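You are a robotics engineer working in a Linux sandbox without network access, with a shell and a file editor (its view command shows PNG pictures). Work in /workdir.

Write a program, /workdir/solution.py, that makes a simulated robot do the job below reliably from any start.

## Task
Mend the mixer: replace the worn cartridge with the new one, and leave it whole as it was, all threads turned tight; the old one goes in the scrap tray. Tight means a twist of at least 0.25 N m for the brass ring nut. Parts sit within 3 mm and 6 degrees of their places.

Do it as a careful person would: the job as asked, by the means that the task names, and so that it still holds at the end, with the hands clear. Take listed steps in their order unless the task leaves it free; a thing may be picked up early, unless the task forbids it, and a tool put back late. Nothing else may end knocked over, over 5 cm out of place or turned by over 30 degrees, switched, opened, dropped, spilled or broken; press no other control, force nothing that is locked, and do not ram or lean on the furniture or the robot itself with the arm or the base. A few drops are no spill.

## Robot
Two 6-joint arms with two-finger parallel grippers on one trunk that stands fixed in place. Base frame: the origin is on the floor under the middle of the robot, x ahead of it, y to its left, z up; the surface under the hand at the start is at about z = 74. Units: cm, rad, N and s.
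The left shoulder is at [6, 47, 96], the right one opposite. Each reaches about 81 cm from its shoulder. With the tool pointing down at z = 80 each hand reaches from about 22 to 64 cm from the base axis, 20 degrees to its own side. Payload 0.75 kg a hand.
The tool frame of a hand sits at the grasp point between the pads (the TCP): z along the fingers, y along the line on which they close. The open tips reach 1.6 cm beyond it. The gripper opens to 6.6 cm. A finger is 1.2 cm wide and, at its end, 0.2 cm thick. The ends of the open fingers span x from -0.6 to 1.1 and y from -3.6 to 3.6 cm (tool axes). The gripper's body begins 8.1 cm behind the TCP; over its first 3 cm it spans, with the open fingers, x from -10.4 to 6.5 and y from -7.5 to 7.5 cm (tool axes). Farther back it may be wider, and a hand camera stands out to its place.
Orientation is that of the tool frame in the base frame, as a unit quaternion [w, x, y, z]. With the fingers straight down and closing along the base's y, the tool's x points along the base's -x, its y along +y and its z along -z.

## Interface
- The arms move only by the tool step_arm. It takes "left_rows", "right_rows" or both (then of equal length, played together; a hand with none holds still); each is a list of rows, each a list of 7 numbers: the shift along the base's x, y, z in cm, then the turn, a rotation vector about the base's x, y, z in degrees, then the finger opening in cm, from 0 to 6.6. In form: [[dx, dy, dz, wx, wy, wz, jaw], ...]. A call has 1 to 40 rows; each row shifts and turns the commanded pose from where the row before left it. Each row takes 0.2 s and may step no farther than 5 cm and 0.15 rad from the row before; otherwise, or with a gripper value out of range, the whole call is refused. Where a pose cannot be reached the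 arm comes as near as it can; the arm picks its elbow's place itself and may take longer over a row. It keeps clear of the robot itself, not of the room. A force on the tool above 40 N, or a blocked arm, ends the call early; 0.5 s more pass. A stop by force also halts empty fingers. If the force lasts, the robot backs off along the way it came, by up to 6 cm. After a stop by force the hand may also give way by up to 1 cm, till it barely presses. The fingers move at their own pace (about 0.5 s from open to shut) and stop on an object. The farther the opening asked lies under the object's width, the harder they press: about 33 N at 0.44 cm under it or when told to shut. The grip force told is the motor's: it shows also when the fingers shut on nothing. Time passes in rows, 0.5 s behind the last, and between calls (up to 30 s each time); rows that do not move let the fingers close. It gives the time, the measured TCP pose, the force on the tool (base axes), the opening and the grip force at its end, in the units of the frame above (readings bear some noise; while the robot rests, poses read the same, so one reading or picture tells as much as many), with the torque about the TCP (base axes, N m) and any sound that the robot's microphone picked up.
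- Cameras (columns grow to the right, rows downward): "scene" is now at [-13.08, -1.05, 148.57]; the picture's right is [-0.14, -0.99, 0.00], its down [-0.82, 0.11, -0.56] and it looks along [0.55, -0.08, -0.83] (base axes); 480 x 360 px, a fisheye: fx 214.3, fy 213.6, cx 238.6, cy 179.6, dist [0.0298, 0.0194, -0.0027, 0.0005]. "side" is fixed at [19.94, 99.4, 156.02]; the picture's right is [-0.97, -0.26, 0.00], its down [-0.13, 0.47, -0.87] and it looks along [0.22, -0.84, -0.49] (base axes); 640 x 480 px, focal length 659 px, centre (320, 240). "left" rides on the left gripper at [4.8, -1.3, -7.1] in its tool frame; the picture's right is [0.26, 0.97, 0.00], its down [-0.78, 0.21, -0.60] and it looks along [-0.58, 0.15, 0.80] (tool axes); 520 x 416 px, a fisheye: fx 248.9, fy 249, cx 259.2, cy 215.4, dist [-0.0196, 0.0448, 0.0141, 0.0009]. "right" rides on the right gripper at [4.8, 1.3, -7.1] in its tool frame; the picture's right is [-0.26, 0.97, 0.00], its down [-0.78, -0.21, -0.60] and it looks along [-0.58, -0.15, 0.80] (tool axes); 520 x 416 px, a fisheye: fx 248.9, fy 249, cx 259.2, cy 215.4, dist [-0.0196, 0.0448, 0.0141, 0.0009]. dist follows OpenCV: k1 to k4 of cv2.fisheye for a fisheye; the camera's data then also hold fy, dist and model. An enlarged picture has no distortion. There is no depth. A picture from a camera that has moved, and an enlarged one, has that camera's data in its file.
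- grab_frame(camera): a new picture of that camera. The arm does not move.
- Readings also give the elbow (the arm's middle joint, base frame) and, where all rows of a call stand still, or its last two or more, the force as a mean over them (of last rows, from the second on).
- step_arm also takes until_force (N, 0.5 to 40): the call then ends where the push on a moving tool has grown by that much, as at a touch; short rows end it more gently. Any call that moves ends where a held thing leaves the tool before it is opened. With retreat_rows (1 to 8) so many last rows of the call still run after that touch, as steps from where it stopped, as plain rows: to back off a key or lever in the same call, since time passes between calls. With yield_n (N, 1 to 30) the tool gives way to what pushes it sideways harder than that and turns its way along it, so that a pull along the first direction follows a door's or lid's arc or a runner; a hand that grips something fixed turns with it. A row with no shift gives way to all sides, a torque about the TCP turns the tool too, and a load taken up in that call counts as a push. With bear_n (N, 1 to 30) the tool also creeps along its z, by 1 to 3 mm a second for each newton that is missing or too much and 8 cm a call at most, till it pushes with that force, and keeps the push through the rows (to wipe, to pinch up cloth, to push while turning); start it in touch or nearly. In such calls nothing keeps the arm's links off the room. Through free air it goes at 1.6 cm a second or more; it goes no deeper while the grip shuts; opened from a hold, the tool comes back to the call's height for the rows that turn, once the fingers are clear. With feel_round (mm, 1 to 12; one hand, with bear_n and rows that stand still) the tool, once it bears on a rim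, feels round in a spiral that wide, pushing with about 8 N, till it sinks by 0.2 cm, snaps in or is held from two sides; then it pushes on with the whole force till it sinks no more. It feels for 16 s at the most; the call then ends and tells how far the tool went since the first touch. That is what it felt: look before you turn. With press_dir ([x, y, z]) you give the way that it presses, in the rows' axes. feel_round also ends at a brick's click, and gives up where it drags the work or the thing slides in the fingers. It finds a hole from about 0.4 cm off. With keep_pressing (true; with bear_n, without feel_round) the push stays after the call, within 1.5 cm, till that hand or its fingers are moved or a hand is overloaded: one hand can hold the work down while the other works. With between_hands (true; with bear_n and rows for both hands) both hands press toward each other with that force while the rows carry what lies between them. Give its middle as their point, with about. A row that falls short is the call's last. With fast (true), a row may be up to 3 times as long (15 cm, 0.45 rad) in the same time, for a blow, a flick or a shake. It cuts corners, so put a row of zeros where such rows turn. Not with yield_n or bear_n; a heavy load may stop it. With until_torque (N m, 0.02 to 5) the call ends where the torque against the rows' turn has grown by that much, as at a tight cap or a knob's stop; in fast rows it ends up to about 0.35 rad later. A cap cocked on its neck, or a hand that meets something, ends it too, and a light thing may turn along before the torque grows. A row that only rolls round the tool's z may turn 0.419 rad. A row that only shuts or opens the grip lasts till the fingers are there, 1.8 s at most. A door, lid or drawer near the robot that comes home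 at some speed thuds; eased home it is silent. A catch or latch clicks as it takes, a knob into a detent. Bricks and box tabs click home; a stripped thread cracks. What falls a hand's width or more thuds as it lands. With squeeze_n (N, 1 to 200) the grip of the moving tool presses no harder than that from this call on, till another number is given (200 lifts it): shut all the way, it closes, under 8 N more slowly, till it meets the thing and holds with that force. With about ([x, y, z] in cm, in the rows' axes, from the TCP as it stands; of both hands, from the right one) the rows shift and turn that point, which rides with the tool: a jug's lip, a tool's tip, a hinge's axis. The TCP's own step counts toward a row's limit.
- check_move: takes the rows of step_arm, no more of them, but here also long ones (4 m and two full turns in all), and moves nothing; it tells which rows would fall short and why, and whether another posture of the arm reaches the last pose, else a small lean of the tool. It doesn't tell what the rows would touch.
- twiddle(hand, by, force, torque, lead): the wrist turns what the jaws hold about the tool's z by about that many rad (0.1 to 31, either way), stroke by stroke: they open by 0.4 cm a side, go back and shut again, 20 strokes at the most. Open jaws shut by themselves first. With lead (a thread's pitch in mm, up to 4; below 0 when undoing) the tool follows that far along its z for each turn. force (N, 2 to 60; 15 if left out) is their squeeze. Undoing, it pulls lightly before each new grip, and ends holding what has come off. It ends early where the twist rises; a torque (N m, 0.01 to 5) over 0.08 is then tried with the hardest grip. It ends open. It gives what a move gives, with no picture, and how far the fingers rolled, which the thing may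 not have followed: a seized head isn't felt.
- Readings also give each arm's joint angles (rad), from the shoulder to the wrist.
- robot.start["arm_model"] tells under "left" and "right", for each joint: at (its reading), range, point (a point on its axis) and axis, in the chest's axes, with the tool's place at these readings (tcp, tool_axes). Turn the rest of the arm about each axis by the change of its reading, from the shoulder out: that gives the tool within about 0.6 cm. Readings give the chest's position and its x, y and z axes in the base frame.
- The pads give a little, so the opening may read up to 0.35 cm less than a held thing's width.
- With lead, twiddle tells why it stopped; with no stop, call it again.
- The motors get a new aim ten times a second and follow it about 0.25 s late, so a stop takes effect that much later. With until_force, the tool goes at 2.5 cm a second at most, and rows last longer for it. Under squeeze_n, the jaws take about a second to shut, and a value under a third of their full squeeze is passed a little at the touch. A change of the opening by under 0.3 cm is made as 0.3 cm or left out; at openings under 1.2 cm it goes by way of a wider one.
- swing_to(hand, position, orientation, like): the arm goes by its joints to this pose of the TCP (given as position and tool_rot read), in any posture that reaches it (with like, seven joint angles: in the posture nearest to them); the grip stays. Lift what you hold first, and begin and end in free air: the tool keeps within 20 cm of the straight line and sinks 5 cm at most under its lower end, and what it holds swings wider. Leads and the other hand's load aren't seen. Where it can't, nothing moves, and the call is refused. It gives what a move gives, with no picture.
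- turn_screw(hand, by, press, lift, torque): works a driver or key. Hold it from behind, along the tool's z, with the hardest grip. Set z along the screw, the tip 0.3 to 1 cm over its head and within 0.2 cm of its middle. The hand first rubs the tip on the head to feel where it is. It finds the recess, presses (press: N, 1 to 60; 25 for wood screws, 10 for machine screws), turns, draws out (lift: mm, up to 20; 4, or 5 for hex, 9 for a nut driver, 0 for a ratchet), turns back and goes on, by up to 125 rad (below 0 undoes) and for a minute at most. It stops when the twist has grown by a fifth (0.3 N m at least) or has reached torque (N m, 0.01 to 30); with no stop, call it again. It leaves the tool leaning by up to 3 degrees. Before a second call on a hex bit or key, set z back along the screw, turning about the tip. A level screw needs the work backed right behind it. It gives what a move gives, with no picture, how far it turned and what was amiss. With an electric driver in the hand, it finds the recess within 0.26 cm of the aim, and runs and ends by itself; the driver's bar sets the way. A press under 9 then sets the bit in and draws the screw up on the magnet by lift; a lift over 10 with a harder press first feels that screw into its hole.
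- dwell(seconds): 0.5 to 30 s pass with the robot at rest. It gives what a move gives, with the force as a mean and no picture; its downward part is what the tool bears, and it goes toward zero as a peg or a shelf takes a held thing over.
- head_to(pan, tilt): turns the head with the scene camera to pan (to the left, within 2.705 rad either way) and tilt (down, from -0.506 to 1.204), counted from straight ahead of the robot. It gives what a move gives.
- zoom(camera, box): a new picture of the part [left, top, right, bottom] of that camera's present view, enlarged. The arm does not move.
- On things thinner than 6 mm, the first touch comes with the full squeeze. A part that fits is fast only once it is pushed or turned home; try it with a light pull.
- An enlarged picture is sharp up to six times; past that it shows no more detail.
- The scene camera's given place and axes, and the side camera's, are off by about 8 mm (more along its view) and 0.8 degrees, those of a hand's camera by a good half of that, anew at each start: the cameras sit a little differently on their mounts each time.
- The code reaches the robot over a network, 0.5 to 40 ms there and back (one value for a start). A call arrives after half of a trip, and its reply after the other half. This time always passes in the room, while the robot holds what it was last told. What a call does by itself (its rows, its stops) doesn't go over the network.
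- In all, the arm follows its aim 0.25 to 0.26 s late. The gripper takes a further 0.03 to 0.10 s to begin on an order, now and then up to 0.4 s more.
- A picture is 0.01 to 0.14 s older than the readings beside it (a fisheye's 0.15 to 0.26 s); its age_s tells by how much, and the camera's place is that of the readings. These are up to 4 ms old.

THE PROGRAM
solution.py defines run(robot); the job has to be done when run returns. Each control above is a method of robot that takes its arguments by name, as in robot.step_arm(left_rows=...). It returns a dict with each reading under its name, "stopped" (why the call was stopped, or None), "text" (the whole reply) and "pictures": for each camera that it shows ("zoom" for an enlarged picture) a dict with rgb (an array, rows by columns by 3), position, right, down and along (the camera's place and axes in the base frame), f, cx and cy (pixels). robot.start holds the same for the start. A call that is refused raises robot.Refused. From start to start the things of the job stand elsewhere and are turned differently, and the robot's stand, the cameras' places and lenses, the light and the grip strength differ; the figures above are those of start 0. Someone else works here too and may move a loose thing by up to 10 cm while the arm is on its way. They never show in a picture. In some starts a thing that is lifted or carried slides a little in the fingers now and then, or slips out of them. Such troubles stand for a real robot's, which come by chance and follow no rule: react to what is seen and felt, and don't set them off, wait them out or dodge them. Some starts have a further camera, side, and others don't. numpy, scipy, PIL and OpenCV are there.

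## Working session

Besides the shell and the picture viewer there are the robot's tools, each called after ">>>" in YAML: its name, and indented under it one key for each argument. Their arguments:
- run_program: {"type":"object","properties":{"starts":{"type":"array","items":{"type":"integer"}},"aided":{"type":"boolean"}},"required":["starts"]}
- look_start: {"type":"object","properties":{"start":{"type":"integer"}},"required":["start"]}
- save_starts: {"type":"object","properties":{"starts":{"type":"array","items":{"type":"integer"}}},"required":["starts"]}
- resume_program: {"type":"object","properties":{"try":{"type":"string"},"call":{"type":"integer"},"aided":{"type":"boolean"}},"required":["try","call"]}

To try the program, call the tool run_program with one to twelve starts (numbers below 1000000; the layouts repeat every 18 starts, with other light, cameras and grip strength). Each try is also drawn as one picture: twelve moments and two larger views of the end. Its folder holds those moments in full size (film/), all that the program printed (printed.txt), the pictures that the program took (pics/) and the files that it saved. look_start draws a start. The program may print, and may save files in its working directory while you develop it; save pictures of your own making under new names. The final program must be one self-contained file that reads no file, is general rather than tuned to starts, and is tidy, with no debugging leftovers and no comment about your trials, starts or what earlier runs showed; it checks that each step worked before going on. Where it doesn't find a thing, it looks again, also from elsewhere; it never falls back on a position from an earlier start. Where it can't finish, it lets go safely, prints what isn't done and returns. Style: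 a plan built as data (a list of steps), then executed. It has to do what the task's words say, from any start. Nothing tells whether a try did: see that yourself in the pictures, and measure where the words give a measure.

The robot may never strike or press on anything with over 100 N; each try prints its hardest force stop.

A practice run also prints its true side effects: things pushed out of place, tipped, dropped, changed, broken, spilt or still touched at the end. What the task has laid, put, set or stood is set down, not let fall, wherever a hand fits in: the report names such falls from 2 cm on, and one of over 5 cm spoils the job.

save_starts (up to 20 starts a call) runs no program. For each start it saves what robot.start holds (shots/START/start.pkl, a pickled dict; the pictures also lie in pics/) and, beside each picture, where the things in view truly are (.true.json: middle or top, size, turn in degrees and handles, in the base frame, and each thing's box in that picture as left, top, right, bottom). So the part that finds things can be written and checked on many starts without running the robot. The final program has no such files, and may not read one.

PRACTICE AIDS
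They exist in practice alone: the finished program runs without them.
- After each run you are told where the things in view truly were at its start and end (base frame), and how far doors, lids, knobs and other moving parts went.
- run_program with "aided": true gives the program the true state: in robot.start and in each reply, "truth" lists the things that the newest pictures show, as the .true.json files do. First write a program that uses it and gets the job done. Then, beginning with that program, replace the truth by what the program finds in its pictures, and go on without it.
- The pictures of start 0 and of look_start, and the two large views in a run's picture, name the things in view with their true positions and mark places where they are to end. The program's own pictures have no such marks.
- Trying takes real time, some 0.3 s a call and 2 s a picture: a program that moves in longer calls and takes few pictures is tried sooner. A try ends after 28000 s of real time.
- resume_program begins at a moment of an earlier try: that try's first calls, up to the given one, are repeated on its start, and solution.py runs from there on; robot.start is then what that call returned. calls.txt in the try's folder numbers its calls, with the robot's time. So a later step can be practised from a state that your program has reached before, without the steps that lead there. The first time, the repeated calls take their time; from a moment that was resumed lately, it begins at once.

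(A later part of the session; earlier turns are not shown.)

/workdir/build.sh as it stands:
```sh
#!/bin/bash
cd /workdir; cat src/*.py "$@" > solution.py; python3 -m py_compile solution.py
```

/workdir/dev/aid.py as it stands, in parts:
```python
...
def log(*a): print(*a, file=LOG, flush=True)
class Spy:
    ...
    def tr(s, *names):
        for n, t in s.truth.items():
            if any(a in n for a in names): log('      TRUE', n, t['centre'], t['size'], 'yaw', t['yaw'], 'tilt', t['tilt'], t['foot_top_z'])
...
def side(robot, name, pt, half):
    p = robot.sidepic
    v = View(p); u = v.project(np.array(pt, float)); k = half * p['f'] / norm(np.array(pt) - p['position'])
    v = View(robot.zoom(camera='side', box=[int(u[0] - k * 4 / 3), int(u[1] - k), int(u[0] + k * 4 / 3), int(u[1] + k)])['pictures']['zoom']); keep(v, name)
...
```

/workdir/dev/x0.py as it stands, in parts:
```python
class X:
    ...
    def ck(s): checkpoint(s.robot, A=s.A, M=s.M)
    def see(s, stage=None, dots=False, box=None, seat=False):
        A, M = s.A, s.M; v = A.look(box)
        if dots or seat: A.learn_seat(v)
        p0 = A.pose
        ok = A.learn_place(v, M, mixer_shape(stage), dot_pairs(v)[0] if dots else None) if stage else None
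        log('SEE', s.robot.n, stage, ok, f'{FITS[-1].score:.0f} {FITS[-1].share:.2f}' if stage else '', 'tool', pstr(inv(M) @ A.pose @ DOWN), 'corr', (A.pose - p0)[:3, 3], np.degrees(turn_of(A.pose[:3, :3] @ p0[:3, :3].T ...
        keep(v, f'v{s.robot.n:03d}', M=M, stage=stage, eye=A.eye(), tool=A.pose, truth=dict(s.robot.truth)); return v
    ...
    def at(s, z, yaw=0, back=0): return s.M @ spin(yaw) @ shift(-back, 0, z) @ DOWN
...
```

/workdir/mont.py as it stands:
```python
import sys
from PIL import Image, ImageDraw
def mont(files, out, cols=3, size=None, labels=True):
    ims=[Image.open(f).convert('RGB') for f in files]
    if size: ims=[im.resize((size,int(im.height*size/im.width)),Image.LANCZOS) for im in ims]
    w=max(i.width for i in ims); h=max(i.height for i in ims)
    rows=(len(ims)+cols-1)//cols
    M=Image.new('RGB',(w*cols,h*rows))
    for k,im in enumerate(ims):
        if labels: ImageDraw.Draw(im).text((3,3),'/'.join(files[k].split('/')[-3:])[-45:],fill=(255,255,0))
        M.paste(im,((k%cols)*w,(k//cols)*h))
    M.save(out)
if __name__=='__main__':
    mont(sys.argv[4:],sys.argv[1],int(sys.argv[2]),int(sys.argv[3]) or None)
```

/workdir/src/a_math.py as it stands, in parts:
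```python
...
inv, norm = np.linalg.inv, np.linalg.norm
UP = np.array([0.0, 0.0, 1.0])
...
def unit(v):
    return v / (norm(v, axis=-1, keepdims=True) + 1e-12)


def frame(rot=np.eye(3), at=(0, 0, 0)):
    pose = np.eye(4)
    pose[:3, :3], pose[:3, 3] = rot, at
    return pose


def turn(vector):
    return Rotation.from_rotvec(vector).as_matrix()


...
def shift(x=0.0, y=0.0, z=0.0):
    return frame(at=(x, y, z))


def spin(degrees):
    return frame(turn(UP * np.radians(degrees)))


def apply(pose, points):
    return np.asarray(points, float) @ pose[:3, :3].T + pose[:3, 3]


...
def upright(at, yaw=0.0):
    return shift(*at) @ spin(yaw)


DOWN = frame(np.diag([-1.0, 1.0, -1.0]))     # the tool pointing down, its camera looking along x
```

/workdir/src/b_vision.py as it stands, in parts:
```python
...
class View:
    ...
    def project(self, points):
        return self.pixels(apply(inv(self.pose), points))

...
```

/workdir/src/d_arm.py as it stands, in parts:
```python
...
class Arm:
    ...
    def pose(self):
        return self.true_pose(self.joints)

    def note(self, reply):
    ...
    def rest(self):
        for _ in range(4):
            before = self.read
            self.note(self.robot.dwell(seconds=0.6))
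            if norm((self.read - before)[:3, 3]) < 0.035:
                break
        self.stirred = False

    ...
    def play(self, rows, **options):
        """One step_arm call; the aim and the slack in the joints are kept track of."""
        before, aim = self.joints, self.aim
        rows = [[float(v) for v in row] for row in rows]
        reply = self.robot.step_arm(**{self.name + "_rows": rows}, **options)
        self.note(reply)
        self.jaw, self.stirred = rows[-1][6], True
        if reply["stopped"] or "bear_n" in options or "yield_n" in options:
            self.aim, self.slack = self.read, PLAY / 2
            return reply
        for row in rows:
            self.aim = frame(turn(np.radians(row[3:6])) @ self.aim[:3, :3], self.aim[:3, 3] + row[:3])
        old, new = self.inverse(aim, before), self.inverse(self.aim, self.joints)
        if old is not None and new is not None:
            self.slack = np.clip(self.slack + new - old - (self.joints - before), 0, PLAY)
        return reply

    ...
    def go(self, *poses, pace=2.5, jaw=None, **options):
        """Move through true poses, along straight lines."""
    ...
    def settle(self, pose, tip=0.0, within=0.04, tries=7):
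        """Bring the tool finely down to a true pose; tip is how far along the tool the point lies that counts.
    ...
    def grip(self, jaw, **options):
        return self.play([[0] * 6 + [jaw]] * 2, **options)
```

>>> resume_program:
  try: "013_start4"
  call: 204
  aided: true

```text
start 4: the program ran to its end; ended at 343 s after 185 calls; force stops 0; side effects: mixer worn was dropped, not set down; picture: runs/027_start4/film.png
truly, at the start (base frame, cm): new cartridge middle [33.8, 0.0, 77.4], turned -139.0 degrees; dome cover middle [42.0, -12.0, 87.2], turned -125.0 degrees; mixer lever middle [44.6, -13.8, 91.4], turned -125.0 degrees; scrap tray top [48.1, 7.8, 74.4], turned -122.0 degrees; scrap tray middle [48.1, 7.8, 75.2], turned -122.0 degrees
truly, at the end (base frame, cm): new cartridge middle [33.8, 0.0, 77.4], turned -139.0 degrees; brass ring nut middle [36.4, -24.7, 75.5], turned -112.0 degrees; dome cover middle [27.6, -11.1, 76.0], turned -122.0 degrees; mixer lever middle [30.5, -21.8, 75.2], turned -125.0 degrees; worn cartridge middle [35.8, 10.3, 75.5], turned 152.0 degrees; scrap tray top [48.1, 7.8, 74.4], turned -122.0 degrees; scrap tray middle [48.1, 7.8, 75.2], turned -122.0 degrees; tap leaflet middle [70.8, 20.3, 87.3], turned -93.0 degrees
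```

```bash
cd /workdir && grep -n -B32 "WORN DOWN" runs/027_start4/log.txt | grep -v dwel | cut -c1-230; ls runs/027_start4/v*.png | xargs -n1 basename | tr '\n' ' '
```

```text
49-  #250 step r n17 d[-0.27  0.   -3.1 ] w[   5.1   -5.3 -119.4]  t=209.6 p=[42.15, -11.88, 93.01] F=[-2.4, -3.0, 1.9] Tz=0.02 gap=6.61 gf=0.1 
51-SEE 252 cart True 108 0.66 tool [ 0.05 -0.04 18.96] z[-1.6  1. ] yaw 0.2 corr [-0.05 -0.07 -0.03] [-0.17  0.14 -0.03]
52-  #253 step r n5 d[-0.12 -0.02 -3.53] w[ 1.3  1.3 -0.1]  t=212.5 p=[41.93, -11.81, 89.69] F=[1.2, 1.8, 5.4] Tz=0.0 gap=6.61 gf=0.1 
53-  #254 step r n3 d[-0.09  0.53  5.9 ] w[ 2.3 -2.8 -0.1]  t=213.6 p=[41.68, -11.51, 93.57] F=[1.7, 0.9, -7.4] Tz=-0.02 gap=6.61 gf=0.1 
54-  #255 step r n9 d[ 0.36 -0.43 -5.33] w[-1.4  2.6 -0.1]  t=215.9 p=[42.27, -11.7, 90.28] F=[1.9, 2.7, 4.5] Tz=0.05 gap=6.61 gf=0.1 
55-  #256 step r n12 d[-0.17 -0.11 -0.25] w[-0.5  0.4 -0. ]  t=218.8 p=[41.99, -11.88, 89.93] F=[1.4, 1.9, 4.5] Tz=-0.01 gap=6.61 gf=0.1 
56-  #257 step r n13 d[0.09 0.05 0.06] w[0.1 0.  0.3]  t=221.9 p=[42.06, -11.84, 89.95] F=[2.2, 2.1, 4.6] Tz=-0.02 gap=6.61 gf=0.0 
57-  #258 step r n2 d[0. 0. 0.] w[0. 0. 0.]  t=223.3 p=[42.02, -11.88, 89.72] F=[-1.3, -2.2, 3.0] Tz=-0.03 gap=1.97 gf=33.1 
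59-SEE 260 None None  tool [-0.01 -0.07 15.72] z[0.2 0.3] yaw 0.1 corr [0. 0. 0.] [0. 0. 0.]
60-SEE 261 None None  tool [-0.01 -0.07 15.72] z[0.2 0.3] yaw 0.1 corr [0. 0. 0.] [0. 0. 0.]
61-  #262 step r n15 d[0.1  0.05 6.56] w[ 1.  -1.4 -0.4]  t=228.2 p=[42.03, -11.9, 94.47] F=[1.3, 1.9, -7.5] Tz=0.0 gap=1.97 gf=33.2 
66-SEE 267 None None  tool [-0.02 -0.04 20.71] z[0.3 0.7] yaw 0.1 corr [0. 0. 0.] [0. 0. 0.]
67-SEE 268 None None  tool [-0.02 -0.04 20.71] z[0.3 0.7] yaw 0.1 corr [0. 0. 0.] [0. 0. 0.]
68-  #269 step r n2 d[-0.07 -0.1   3.34] w[ 0.2 -0.4 -0.2]  t=233.9 p=[42.18, -11.93, 97.83] F=[1.9, 1.0, -7.3] Tz=0.0 gap=1.97 gf=32.9 
72-SEE 273 None None  tool [ 0.1  -0.07 23.99] z[-0.1  0.1] yaw -0.2 corr [0. 0. 0.] [0. 0. 0.]
73-SEE 274 None None  tool [ 0.1  -0.07 23.99] z[-0.1  0.1] yaw -0.2 corr [0. 0. 0.] [0. 0. 0.]
74-  #275 step r n21 d[-15.85  18.37 -17.66] w[-2.   0.7 35.5]  t=240.3 p=[28.5, -1.64, 96.08] F=[-8.1, -16.5, -3.7] Tz=0.02 gap=1.97 gf=32.7 right hand out of reach, approached as far as the arm can: row 11 (row 11: the arm would
75-  #276 step r n40 d[ -2.9    1.66 -10.84] w[ 0.2  0.  -0. ] {'until_force': 6} t=241.6 p=[28.45, -1.57, 96.15] F=[-7.2, -14.8, -4.4] Tz=-0.02 gap=1.97 gf=33.2 stopped in row 4 (right hand): the force on the tool changed by as m
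76-  #277 step r n2 d[0. 0. 0.] w[0. 0. 0.]  t=242.7 p=[28.43, -1.57, 96.24] F=[-7.7, -15.2, -3.7] Tz=-0.01 gap=4.96 gf=0.1 heard: thud, thud
77-  #278 step r n18 d[ -2.47   7.96 -10.88] w[-0.4  0.  -0.1]  t=243.4 p=[28.44, -1.56, 96.25] F=[-7.4, -14.2, -4.0] Tz=0.01 gap=4.96 gf=0.0 right hand out of reach, approached as far as the arm can: row 1 (row 1: the arm would m
78-  #279 step r n2 d[0. 0. 0.] w[0. 0. 0.]  t=244.6 p=[28.45, -1.55, 96.26] F=[-6.4, -14.6, -3.4] Tz=-0.01 gap=6.55 gf=0.0 
79-      TRUE new cartridge [33.8, 0.0, 77.4] [3.0, 3.6, 6.8] yaw -139.0 tilt 0 [74.0, 80.8]
80-      TRUE worn cartridge [35.8, 10.3, 75.5] [3.0, 3.6, 6.8] yaw 152.0 tilt 90 [73.1, 77.9]
81:WORN DOWN
v208.png v209.png v210.png v214.png v215.png v216.png v219.png v220.png v221.png v225.png v226.png v227.png v230.png v231.png v232.png v236.png v237.png v238.png v241.png v242.png v243.png v247.png v248.png v249.png v252.png v260.png v261.png v267.png v268.png v273.png v274.png v285.png v286.png v287.png v291.png v292.png v293.png v297.png v298.png v299.png v304.png v305.png v306.png v310.png v311.png v312.png v316.png v317.png v318.png v321.png v322.png v323.png v326.png v327.png v328.png v335.png v336.png v342.png v343.png v346.png v347.png v352.png v353.png v357.png v358.png v363.png v364.png v370.png v371.png v377.png v378.png v384.png v385.png 
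```

View /workdir/runs/027_start4/film.png

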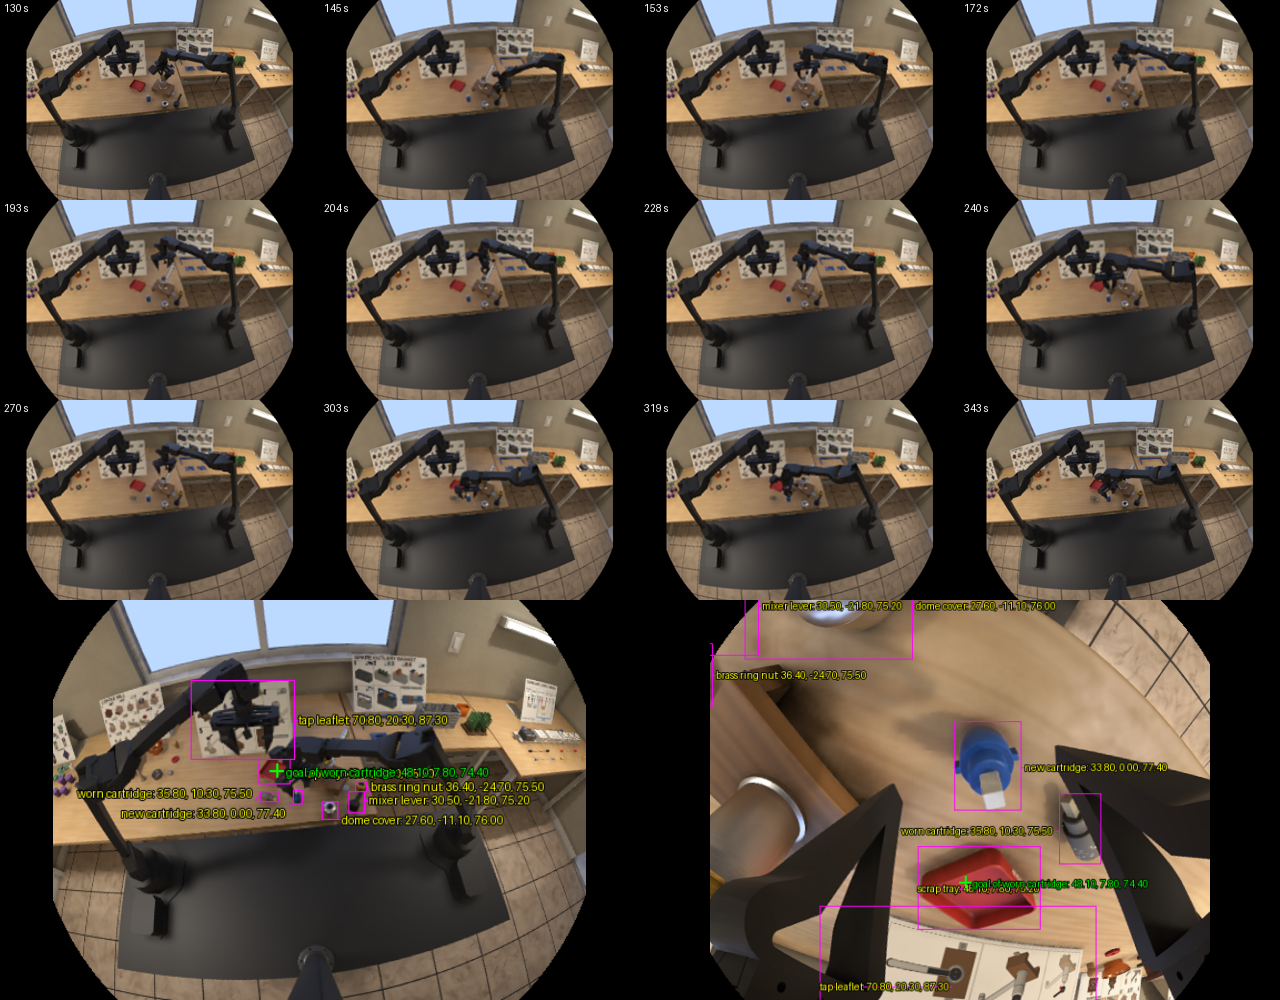

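```bash
cd /workdir && grep "#275" runs/027_start4/log.txt | cut -c130-; python3 mont.py /tmp/m.png 4 420 runs/027_start4/v{336,343,353,358,364,371,261,268,286,292,311,317}.png
```

```text
7 gf=32.7 right hand out of reach, approached as far as the arm can: row 11 (row 11: the arm would meet the other arm; short by 2.1 cm and 0.0 rad)
```

View /tmp/m.png

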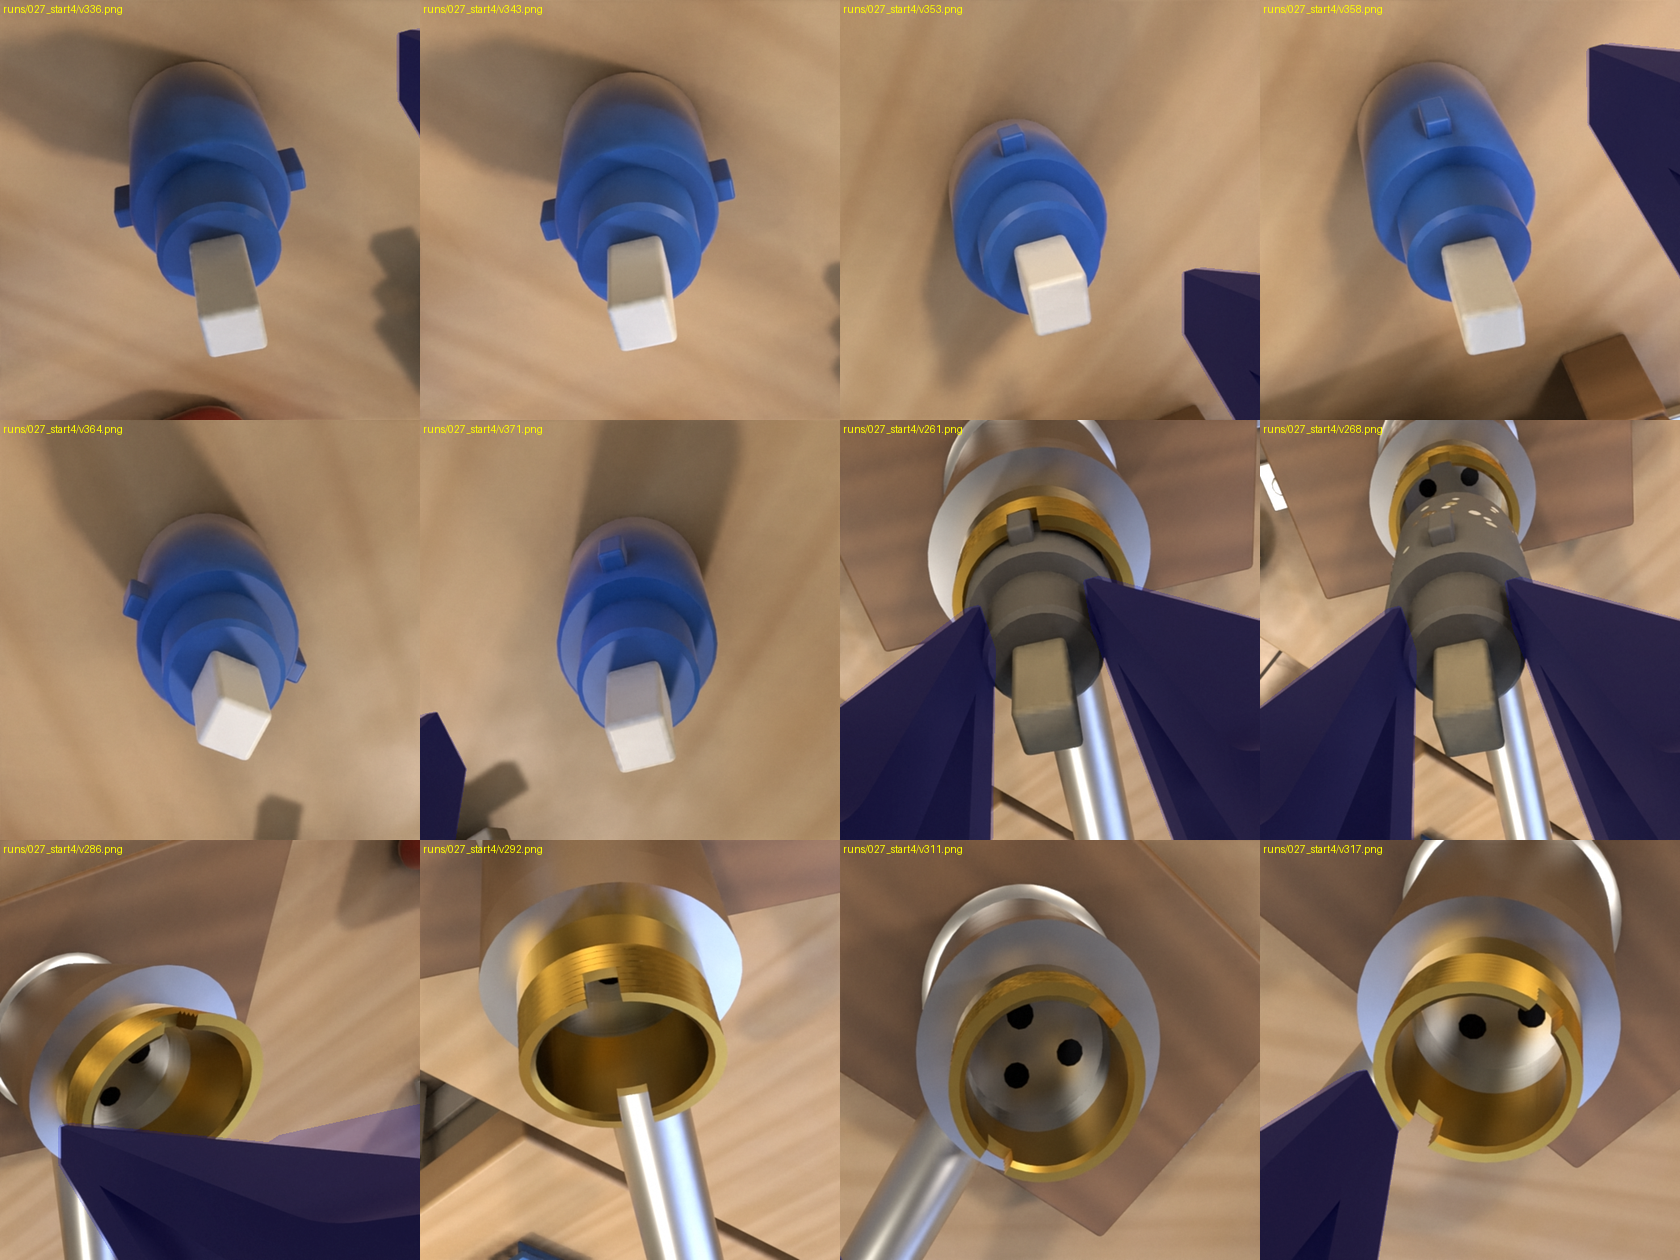

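```bash
cd /workdir && tail -3 runs/027_start4/calls.txt; ls runs/027_start4/ck*; cat > dev/e8.py <<'EOF'
def zoomat(x, v, pt, half):
    u = v.project(pt); k = max(half * 249 / norm(v.pose[:3, 3] - pt), 36); u = np.clip(u, k, v.size - k)
    return x.see(box=[int(u[0] - k), int(u[1] - k), int(u[0] + k), int(u[1] + k)])
def inhand(x):
    v = x.see(); zoomat(x, v, apply(x.A.pose, (0, 0, 1.3)), 3.4)
def run(robot):
    import glob
    x = X(robot, glob.glob('/workdir/runs/027_start4/ck*.pkl')[0]); A = x.A; at = x.at
    x.robot.step_arm(left_rows=[[0, 3, 0, 0, 0, 0, 6.6]] * 10)
    N = (33.8, 0); P = lambda z, xy=N, yaw=0, back=0: upright((*xy, 74 + z), yaw) @ shift(-back) @ DOWN
    A.go(P(9, N, -49)); v = x.see(); zoomat(x, v, np.array([*N, 77.5]), 3.6)
    A.go(P(5.8, N, -49), pace=1); A.settle(P(5.8, N, -49)); inhand(x); A.grip(0); inhand(x)
    A.go(P(12, N, -49), pace=1); inhand(x); x.tr('new')
    A.go(P(26, N, -49), at(26)); inhand(x); A.go(at(21)); inhand(x); x.tr('new'); x.ck()
    A.go(at(26), P(28, (35, -12), 0))
    T = shift(35, -5, 100) @ frame(turn([1.4, 0, 0])) @ DOWN
    A.go(T); A.rest(); x.side(apply(A.pose, (0, 0, 5)), 4); x.tr('new')
    x.side((70, 20, 88), 16); x.side((69, 33, 88), 8);  x.side((69, 18, 91), 8)
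EOF
./build.sh dev/aid.py dev/x0.py dev/e8.py
```

```text
387 342.2 s grab_frame
388 342.4 s zoom
389 342.6 s grab_frame
runs/027_start4/ck386.pkl
```

>>> resume_program:
  try: "027_start4"
  call: 389
  aided: true

```text
start 4: the program ran to its end; ended at 402 s after 46 calls; force stops 0; side effects: mixer cartridge is still touched; mixer worn was dropped, not set down; picture: runs/028_start4/film.png
truly, at the start (base frame, cm): new cartridge middle [33.8, 0.0, 77.4], turned -139.0 degrees; dome cover middle [42.0, -12.0, 87.2], turned -125.0 degrees; mixer lever middle [44.6, -13.8, 91.4], turned -125.0 degrees; scrap tray top [48.1, 7.8, 74.4], turned -122.0 degrees; scrap tray middle [48.1, 7.8, 75.2], turned -122.0 degrees
truly, at the end (base frame, cm): new cartridge middle [36.8, -3.6, 99.5], turned -86.0 degrees; brass ring nut middle [36.4, -24.7, 75.5], turned -112.0 degrees; dome cover middle [27.6, -11.1, 76.0], turned -122.0 degrees; mixer lever middle [30.5, -21.8, 75.2], turned -125.0 degrees; worn cartridge middle [35.8, 10.3, 75.5], turned 152.0 degrees; scrap tray top [48.1, 7.8, 74.4], turned -122.0 degrees; scrap tray middle [48.1, 7.8, 75.2], turned -122.0 degrees
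```

```bash
cd /workdir && grep -E "TRUE|SEE" runs/028_start4/log.txt | cut -c1-120 | tail -14; python3 mont.py /tmp/m.png 3 600 runs/028_start4/s*.png $(ls runs/028_start4/v*.png | tail -3 | sed -n '1p;3p')
```

```text
SEE 391 None None  tool [-13.55   3.87   8.49] z[-1.   0.3] yaw -14.4 corr [0. 0. 0.] [0. 0. 0.]
SEE 403 None None  tool [-13.3    1.72   6.52] z[-0.1 -1.2] yaw -14.6 corr [0. 0. 0.] [0. 0. 0.]
SEE 404 None None  tool [-13.3    1.72   6.52] z[-0.1 -1.2] yaw -14.6 corr [0. 0. 0.] [0. 0. 0.]
SEE 407 None None  tool [-13.34   1.83   6.6 ] z[-0.  -1.7] yaw -14.5 corr [0. 0. 0.] [0. 0. 0.]
SEE 408 None None  tool [-13.34   1.83   6.6 ] z[-0.  -1.7] yaw -14.5 corr [0. 0. 0.] [0. 0. 0.]
SEE 411 None None  tool [-13.64   2.07   8.86] z[0.4 3.7] yaw -13.5 corr [0. 0. 0.] [0. 0. 0.]
SEE 412 None None  tool [-13.64   2.07   8.86] z[0.4 3.7] yaw -13.5 corr [0. 0. 0.] [0. 0. 0.]
      TRUE new cartridge [31.0, -1.7, 79.7] [3.0, 3.6, 6.8] yaw -138.0 tilt 4 [76.2, 83.2]
SEE 416 None None  tool [ 1.8  -0.82 28.4 ] z[-0.4 -0.8] yaw 0.4 corr [0. 0. 0.] [0. 0. 0.]
SEE 417 None None  tool [ 1.8  -0.82 28.4 ] z[-0.4 -0.8] yaw 0.4 corr [0. 0. 0.] [0. 0. 0.]
SEE 421 None None  tool [-0.05  0.3  21.8 ] z[-0.3 -1. ] yaw 0.2 corr [0. 0. 0.] [0. 0. 0.]
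SEE 422 None None  tool [-0.05  0.3  21.8 ] z[-0.3 -1. ] yaw 0.2 corr [0. 0. 0.] [0. 0. 0.]
      TRUE new cartridge [41.0, -11.0, 92.6] [3.0, 3.6, 6.8] yaw -124.0 tilt 0 [89.1, 96.0]
      TRUE new cartridge [36.8, -3.6, 99.5] [3.0, 3.6, 6.8] yaw -86.0 tilt 71 [96.8, 102.3]
```

View /tmp/m.png

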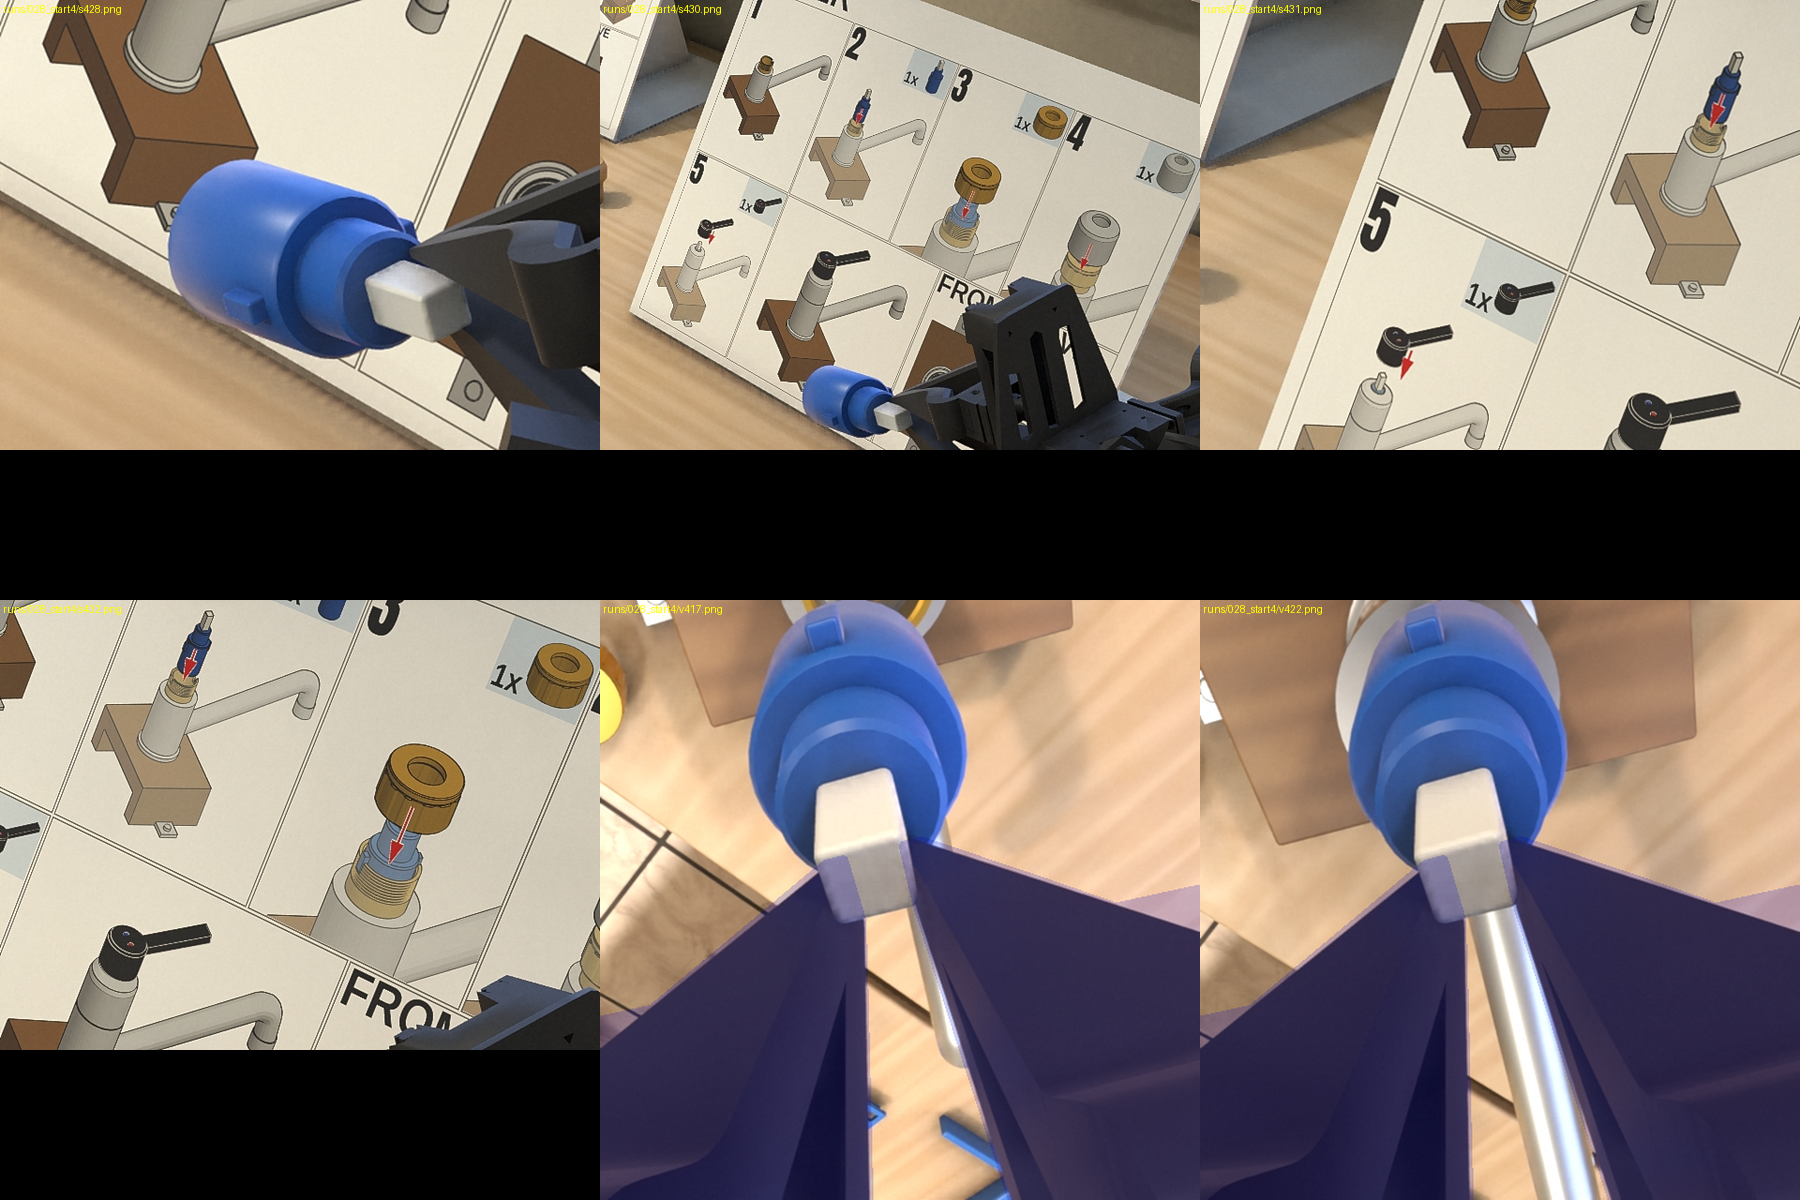

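```bash
cd /workdir && grep -v dwel runs/028_start4/log.txt | head -22 | cut -c1-260; grep -v dwel runs/027_start4/log.txt | tail -22 | grep -v "SEE" | cut -c1-260
```

```text
  #387 step l n10 d[ 0. 30.  0.] w[0. 0. 0.]  t=345.2 p=[27.78, 38.64, 109.39] F=[7.1, -3.6, 4.3] Tz=0.03 gap=6.61 gf=0.0 
  #388 step r n13 d[ 0.12 -0.    0.4 ] w[  4.   -1.8 -90.1]  t=348.4 p=[33.16, -0.85, 82.46] F=[-8.4, -16.1, 1.0] Tz=0.04 gap=6.55 gf=0.1 
SEE 390 None None  tool [-13.55   3.87   8.49] z[-1.   0.3] yaw -14.4 corr [0. 0. 0.] [0. 0. 0.]
SEE 391 None None  tool [-13.55   3.87   8.49] z[-1.   0.3] yaw -14.4 corr [0. 0. 0.] [0. 0. 0.]
  #392 step r n4 d[ 0.06 -0.06 -3.07] w[1.4 0.2 0.7]  t=351.3 p=[33.16, -0.66, 79.68] F=[2.1, 4.5, 4.0] Tz=0.04 gap=6.55 gf=0.1 
  #393 step r n2 d[ 0.94 -0.68  3.78] w[-0.7 -0.2 -1.7]  t=352.2 p=[33.85, -1.95, 81.43] F=[0.2, 1.1, -7.8] Tz=0.02 gap=6.55 gf=0.0 
  #394 step r n11 d[-1.32  0.62 -3.78] w[0.2 0.9 1.7]  t=354.9 p=[33.22, -0.83, 79.83] F=[2.3, 3.3, 4.0] Tz=0.07 gap=6.55 gf=0.0 
  #395 step r n14 d[-0.18 -0.17 -0.17] w[-0.5  0.4  0.4]  t=358.2 p=[32.97, -1.09, 79.62] F=[1.8, 1.8, 4.0] Tz=0.03 gap=6.55 gf=0.0 
  #396 step r n14 d[-0.05 -0.16  0.06] w[-0.  -0.1  0.1]  t=361.5 p=[32.89, -1.28, 79.64] F=[-2.5, -2.5, 3.6] Tz=0.06 gap=6.55 gf=0.1 
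  #397 step r n14 d[-0.11 -0.16  0.04] w[ 0.  -0.1 -0.3]  t=364.9 p=[32.69, -1.37, 79.73] F=[2.1, 2.4, 5.3] Tz=0.02 gap=6.55 gf=0.0 
  #398 step r n14 d[-0.19 -0.39 -0.02] w[0.  0.2 0.1]  t=368.2 p=[32.55, -1.8, 79.74] F=[0.6, 2.4, 3.8] Tz=0.06 gap=6.55 gf=0.1 
  #399 step r n14 d[-0.39 -0.51 -0.01] w[-0.1  0.1  0. ]  t=371.5 p=[32.24, -2.35, 79.8] F=[1.7, 2.8, 4.3] Tz=0.07 gap=6.55 gf=0.1 
  #400 step r n13 d[-0.59 -0.72 -0.03] w[-0.  -0.1 -0.2]  t=374.6 p=[32.04, -2.76, 80.51] F=[3.6, 3.6, 12.5] Tz=-0.02 gap=6.55 gf=0.0 
SEE 403 None None  tool [-13.3    1.72   6.52] z[-0.1 -1.2] yaw -14.6 corr [0. 0. 0.] [0. 0. 0.]
SEE 404 None None  tool [-13.3    1.72   6.52] z[-0.1 -1.2] yaw -14.6 corr [0. 0. 0.] [0. 0. 0.]
  #405 step r n2 d[0. 0. 0.] w[0. 0. 0.]  t=378.6 p=[32.11, -2.62, 80.57] F=[6.2, 9.8, 12.9] Tz=0.0 gap=0.7 gf=33.1 
SEE 407 None None  tool [-13.34   1.83   6.6 ] z[-0.  -1.7] yaw -14.5 corr [0. 0. 0.] [0. 0. 0.]
SEE 408 None None  tool [-13.34   1.83   6.6 ] z[-0.  -1.7] yaw -14.5 corr [0. 0. 0.] [0. 0. 0.]
  #409 step r n5 d[0.95 0.95 3.74] w[-2.2  2.   0.2]  t=381.7 p=[32.07, -2.3, 82.8] F=[-7.9, -14.2, -0.1] Tz=0.07 gap=0.75 gf=33.1 
SEE 411 None None  tool [-13.64   2.07   8.86] z[0.4 3.7] yaw -13.5 corr [0. 0. 0.] [0. 0. 0.]
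SEE 412 None None  tool [-13.64   2.07   8.86] z[0.4 3.7] yaw -13.5 corr [0. 0. 0.] [0. 0. 0.]
      TRUE new cartridge [31.0, -1.7, 79.7] [3.0, 3.6, 6.8] yaw -138.0 tilt 4 [76.2, 83.2]
  #348 step r n7 d[ 2.41 -2.04 -1.33] w[  1.6   0.5 -49.7]  t=306.6 p=[32.85, -1.03, 82.91] F=[1.4, 3.4, 4.4] Tz=-0.06 gap=6.55 gf=0.1 
  #354 step r n3 d[-2.86  3.07 -0.27] w[0.5 0.6 0.1]  t=311.4 p=[30.21, 1.59, 82.27] F=[-8.4, -17.5, 1.0] Tz=0.08 gap=6.55 gf=0.0 
  #359 step r n18 d[ 3.6  -2.67  4.09] w[ -5.4  -0.5 129.1]  t=318.1 p=[33.48, -1.05, 84.85] F=[7.6, 12.9, -5.1] Tz=-0.04 gap=6.55 gf=0.1 
  #365 step r n7 d[-0.34  0.24 -3.89] w[-2.9 -0.3 51.4]  t=323.7 p=[33.61, -0.54, 82.86] F=[1.8, 2.9, 4.3] Tz=-0.07 gap=6.55 gf=0.1 
  #372 step r n13 d[0.39 0.7  8.  ] w[  8.7  -0.7 -90.2]  t=331.7 p=[33.74, -0.15, 88.74] F=[2.4, 4.6, -6.0] Tz=0.02 gap=6.55 gf=0.1 
  #379 step r n4 d[-0.78 -0.78 -8.37] w[-1.5  1.6  0.2]  t=337.8 p=[33.2, -0.74, 82.6] F=[1.4, 2.5, 4.3] Tz=0.03 gap=6.55 gf=0.1 
      TRUE new cartridge [33.8, 0.0, 77.4] [3.0, 3.6, 6.8] yaw -139.0 tilt 0 [74.0, 80.8]
      TRUE worn cartridge [35.8, 10.3, 75.5] [3.0, 3.6, 6.8] yaw 152.0 tilt 90 [73.1, 77.9]
CHECKPOINT 386
```

```bash
cd /workdir && tail -1 runs/028_start4/calls.txt; grep "step r" runs/028_start4/log.txt | tail -1 | cut -c1-400; cat > dev/e8.py <<'EOF'
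def run(robot):
    import glob
    x = X(robot, glob.glob('/workdir/runs/028_start4/ck*.pkl')[0]); A = x.A; at = x.at
    A.note(x.robot.dwell(seconds=.5)); A.aim = A.read
    for z in ((-.1, 1, 0.2), (0, 1, -.1), (0, 1, -.3), (.2, 1, -.3)):
        z = unit(np.array(z)); done = False
        for xx in ((0, 0, -1), (0, 0, 1), (-1, 0, 0), (1, 0, 0)):
            y = unit(np.cross(z, xx)); q = Rotation.from_matrix(np.c_[np.cross(y, z), y, z]).as_quat()
            try: r = x.robot.swing_to(hand='right', position=[35, -8, 108], orientation=[float(q[3]), *map(float, q[:3])]); done = True; break
            except robot.Refused as e: log(str(e)[:200])
        if done: break
    A.note(x.robot.dwell(seconds=1)); x.side(apply(A.pose, (0, 0, 6)), 4)
EOF
./build.sh dev/aid.py dev/x0.py dev/e8.py
```

```text
435 401.5 s zoom
  #425 step r n12 d[-0.25  1.77 -5.44] w[ 72.1 -10.8   0.4]  t=398.5 p=[36.3, -6.2, 100.39] F=[1.4, 0.8, 4.0] Tz=-0.11 gap=0.7 gf=33.4 
```

>>> resume_program:
  try: "028_start4"
  call: 435
  aided: true

```text
start 4: the program ran to its end; ended at 406 s after 4 calls; force stops 0; side effects: mixer worn was dropped, not set down; picture: runs/029_start4/film.png
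truly, at the start (base frame, cm): new cartridge middle [33.8, 0.0, 77.4], turned -139.0 degrees; dome cover middle [42.0, -12.0, 87.2], turned -125.0 degrees; mixer lever middle [44.6, -13.8, 91.4], turned -125.0 degrees; scrap tray top [48.1, 7.8, 74.4], turned -122.0 degrees; scrap tray middle [48.1, 7.8, 75.2], turned -122.0 degrees
truly, at the end (base frame, cm): new cartridge middle [30.6, -2.4, 75.5], turned -59.0 degrees; brass ring nut middle [36.4, -24.7, 75.5], turned -112.0 degrees; dome cover middle [27.3, -11.3, 76.0], turned -119.0 degrees; mixer lever middle [30.5, -21.8, 75.2], turned -125.0 degrees; worn cartridge middle [35.8, 10.3, 75.5], turned 152.0 degrees; scrap tray top [48.1, 7.8, 74.4], turned -122.0 degrees; scrap tray middle [48.1, 7.8, 75.2], turned -122.0 degrees
```

```bash
cd /workdir && cut -c1-200 runs/029_start4/log.txt | tail -4; cp runs/029_start4/s*.png /tmp/m.png
```

```text
  #424 dwel r n1 d[0 0 0] w[0 0 0] {'seconds': 0.5} t=402.6 p=[36.25, -6.18, 100.22] F=[-0.2, 1.9, 2.3] Tz=-0.18 gap=0.67 gf=33.6 
  #425 swin r n1 d[0 0 0] w[0 0 0] {'position': [35, -8, 108], 'orientation': [0.518713591068826, -0.470346299841787, 0.4256575512426552, 0.5731720664300807]} t=404.4 p=[35.07, -7.07, 105.56] F=[6.3, 
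  #426 dwel r n1 d[0 0 0] w[0 0 0] {'seconds': 1} t=405.9 p=[35.07, -7.07, 105.52] F=[6.8, 4.4, -3.3] Tz=0.07 gap=0.0 gf=23.0 
```

View /tmp/m.png

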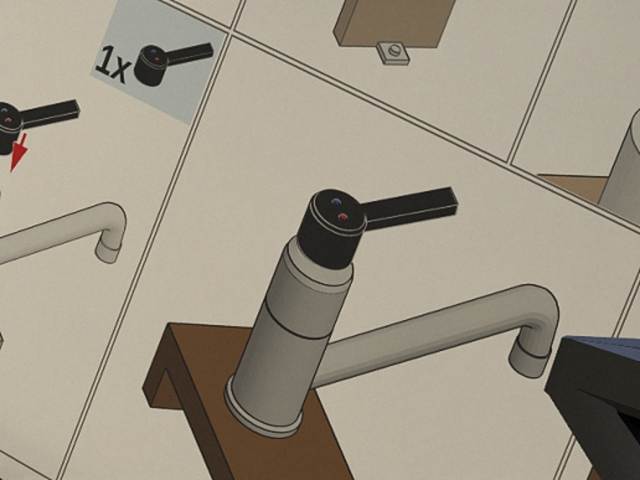

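```bash
cd /workdir && cat > dev/e8.py <<'EOF'
def run(robot):
    import glob
    x = X(robot, glob.glob('/workdir/runs/028_start4/ck*.pkl')[0]); A = x.A; at = x.at
    A.note(x.robot.swing_to(hand='right', position=[35, -8, 102], orientation=[0, 0, 1, 0])); A.aim = A.read; A.grip(6.6)
    x.side((30.6, -2.4, 75.5), 4); x.side((35.8, 10.3, 75.5), 4)
    P = lambda z, xy, yaw=0, back=0: upright((*xy, 74 + z), yaw) @ shift(-back) @ DOWN
    N = (30.6, -2.4)
    for yaw in (31, 120, 200, -59):
        A.go(P(18, N, yaw, 3)); v = x.see(); u = v.project(np.array([*N, 75.5])); x.see(box=[int(u[0] - 50), int(u[1] - 50), int(u[0] + 50), int(u[1] + 50)])
EOF
./build.sh dev/aid.py dev/x0.py dev/e8.py; tail -1 runs/029_start4/calls.txt
```

```text
439 405.9 s zoom
```

>>> resume_program:
  try: "029_start4"
  call: 439
  aided: true

```text
start 4: the program crashed; ended at 406 s after 1 calls; force stops 0; side effects: mixer cartridge is still touched; mixer worn was dropped, not set down; mixer cartridge does not stay where it was left; picture: runs/030_start4/film.png
truly, at the start (base frame, cm): new cartridge middle [33.8, 0.0, 77.4], turned -139.0 degrees; dome cover middle [42.0, -12.0, 87.2], turned -125.0 degrees; mixer lever middle [44.6, -13.8, 91.4], turned -125.0 degrees; scrap tray top [48.1, 7.8, 74.4], turned -122.0 degrees; scrap tray middle [48.1, 7.8, 75.2], turned -122.0 degrees
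truly, at the end (base frame, cm): new cartridge middle [36.1, -5.3, 107.0], turned 0.0 degrees; brass ring nut middle [36.4, -24.7, 75.5], turned -112.0 degrees; dome cover middle [27.6, -11.1, 76.0], turned -122.0 degrees; mixer lever middle [30.5, -21.8, 75.2], turned -125.0 degrees; worn cartridge middle [35.8, 10.3, 75.5], turned 152.0 degrees; scrap tray top [48.1, 7.8, 74.4], turned -122.0 degrees; scrap tray middle [48.1, 7.8, 75.2], turned -122.0 degrees
Traceback (most recent call last):
  File "solution.py", line 732, in run
    A.note(x.robot.swing_to(hand='right', position=[35, -8, 102], orientation=[0, 0, 1, 0])); A.aim = A.read; A.grip(6.6)
           ~~~~~~~~~~~~~~~~^^^^^^^^^^^^^^^^^^^^^^^^^^^^^^^^^^^^^^^^^^^^^^^^^^^^^^^^^^^^^^^^
  File "solution.py", line 651, in call
    r = f(**kw); s.n += 1; s.take(r)
Refused: it found no way there; nothing moved
```

```bash
cd /workdir && python3 mont.py /tmp/m.png 3 400 runs/030_start4/s*.png $(ls runs/030_start4/v*.png | sed -n '2p;4p;6p;8p')
```

```text
ls: cannot access 'runs/030_start4/v*.png': No such file or directory
Traceback (most recent call last):
  File "/workdir/mont.py", line 14, in <module>
    mont(sys.argv[4:],sys.argv[1],int(sys.argv[2]),int(sys.argv[3]) or None)
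    ~~~~^^^^^^^^^^^^^^^^^^^^^^^^^^^^^^^^^^^^^^^^^^^^^^^^^^^^^^^^^^^^^^^^^^^^
  File "/workdir/mont.py", line 4, in mont
    ims=[Image.open(f).convert('RGB') for f in files]
         ~~~~~~~~~~^^^
FileNotFoundError: [Errno 2] No such file or directory: 'runs/030_start4/s*.png'
```

View /tmp/m.png

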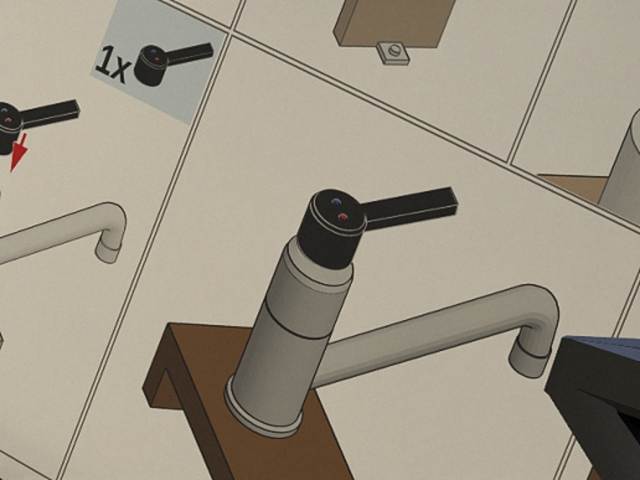

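```bash
cd /workdir && python3 - <<'EOF'
s=open('src/d_arm.py').read()
s=s.replace('''        if reply["stopped"] or "bear_n" in options or "yield_n" in options:
            self.aim''','''        if reply["stopped"] or "out of reach" in reply["text"]:
            self.aim''')
open('src/d_arm.py','w').write(s)
EOF
cat > dev/e8.py <<'EOF'
def zoomat(x, v, pt, half):
    u = v.project(pt); k = max(half * 249 / norm(v.pose[:3, 3] - pt), 36); u = np.clip(u, k, v.size - k)
    return x.see(box=[int(u[0] - k), int(u[1] - k), int(u[0] + k), int(u[1] + k)])
def inhand(x):
    v = x.see(); zoomat(x, v, apply(x.A.pose, (0, 0, 2.2)), 3.6)
def run(robot):
    import glob
    x = X(robot, glob.glob('/workdir/runs/027_start4/ck*.pkl')[0]); A = x.A; at = x.at
    x.robot.step_arm(left_rows=[[0, 3, 0, 0, 0, 0, 6.6]] * 10); A.aim = A.read
    N = (33.8, 0); P = lambda z, xy=N, yaw=0, back=0: upright((*xy, 74 + z), yaw) @ shift(-back) @ DOWN
    A.go(P(9, N, -49)); v = x.see(); zoomat(x, v, np.array([*N, 77.5]), 3.6)
    A.go(P(5.8, N, -49), pace=1); A.settle(P(5.8, N, -49)); inhand(x); A.grip(0); inhand(x)
    A.go(P(12, N, -49), pace=1); inhand(x); x.tr('new')
    A.go(P(26, N, -49), at(26)); inhand(x); A.go(at(21)); inhand(x); x.tr('new'); x.ck()
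    A.go(at(26), P(26, (35, -20), -35)); c = np.array(x.robot.sidepic['position']); log(c)
    for ang in (1.0, 1.3, 1.55):
        ax = unit(np.cross(-UP, c - (35, -20, 100)))
        A.go(shift(35, -20, 100) @ frame(turn(ax * ang)) @ spin(-35) @ DOWN); A.rest(); x.side(apply(A.pose, (0, 0, 5)), 4); x.tr('new')
EOF
./build.sh dev/aid.py dev/x0.py dev/e8.py
```

```text
(no output)
```

>>> resume_program:
  try: "027_start4"
  call: 389
  aided: true

```text
start 4: the program ran to its end; ended at 404 s after 54 calls; force stops 0; side effects: mixer cartridge is still touched; mixer worn was dropped, not set down; picture: runs/031_start4/film.png
truly, at the start (base frame, cm): new cartridge middle [33.8, 0.0, 77.4], turned -139.0 degrees; dome cover middle [42.0, -12.0, 87.2], turned -125.0 degrees; mixer lever middle [44.6, -13.8, 91.4], turned -125.0 degrees; scrap tray top [48.1, 7.8, 74.4], turned -122.0 degrees; scrap tray middle [48.1, 7.8, 75.2], turned -122.0 degrees
truly, at the end (base frame, cm): new cartridge middle [33.5, -20.6, 98.3], turned -118.0 degrees; brass ring nut middle [36.4, -24.7, 75.5], turned -112.0 degrees; dome cover middle [27.6, -11.1, 76.0], turned -122.0 degrees; mixer lever middle [30.5, -21.8, 75.2], turned -125.0 degrees; worn cartridge middle [35.8, 10.3, 75.5], turned 152.0 degrees; scrap tray top [48.1, 7.8, 74.4], turned -122.0 degrees; scrap tray middle [48.1, 7.8, 75.2], turned -122.0 degrees; fork grid middle [63.5, -40.5, 75.3], turned 0.0 degrees
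```

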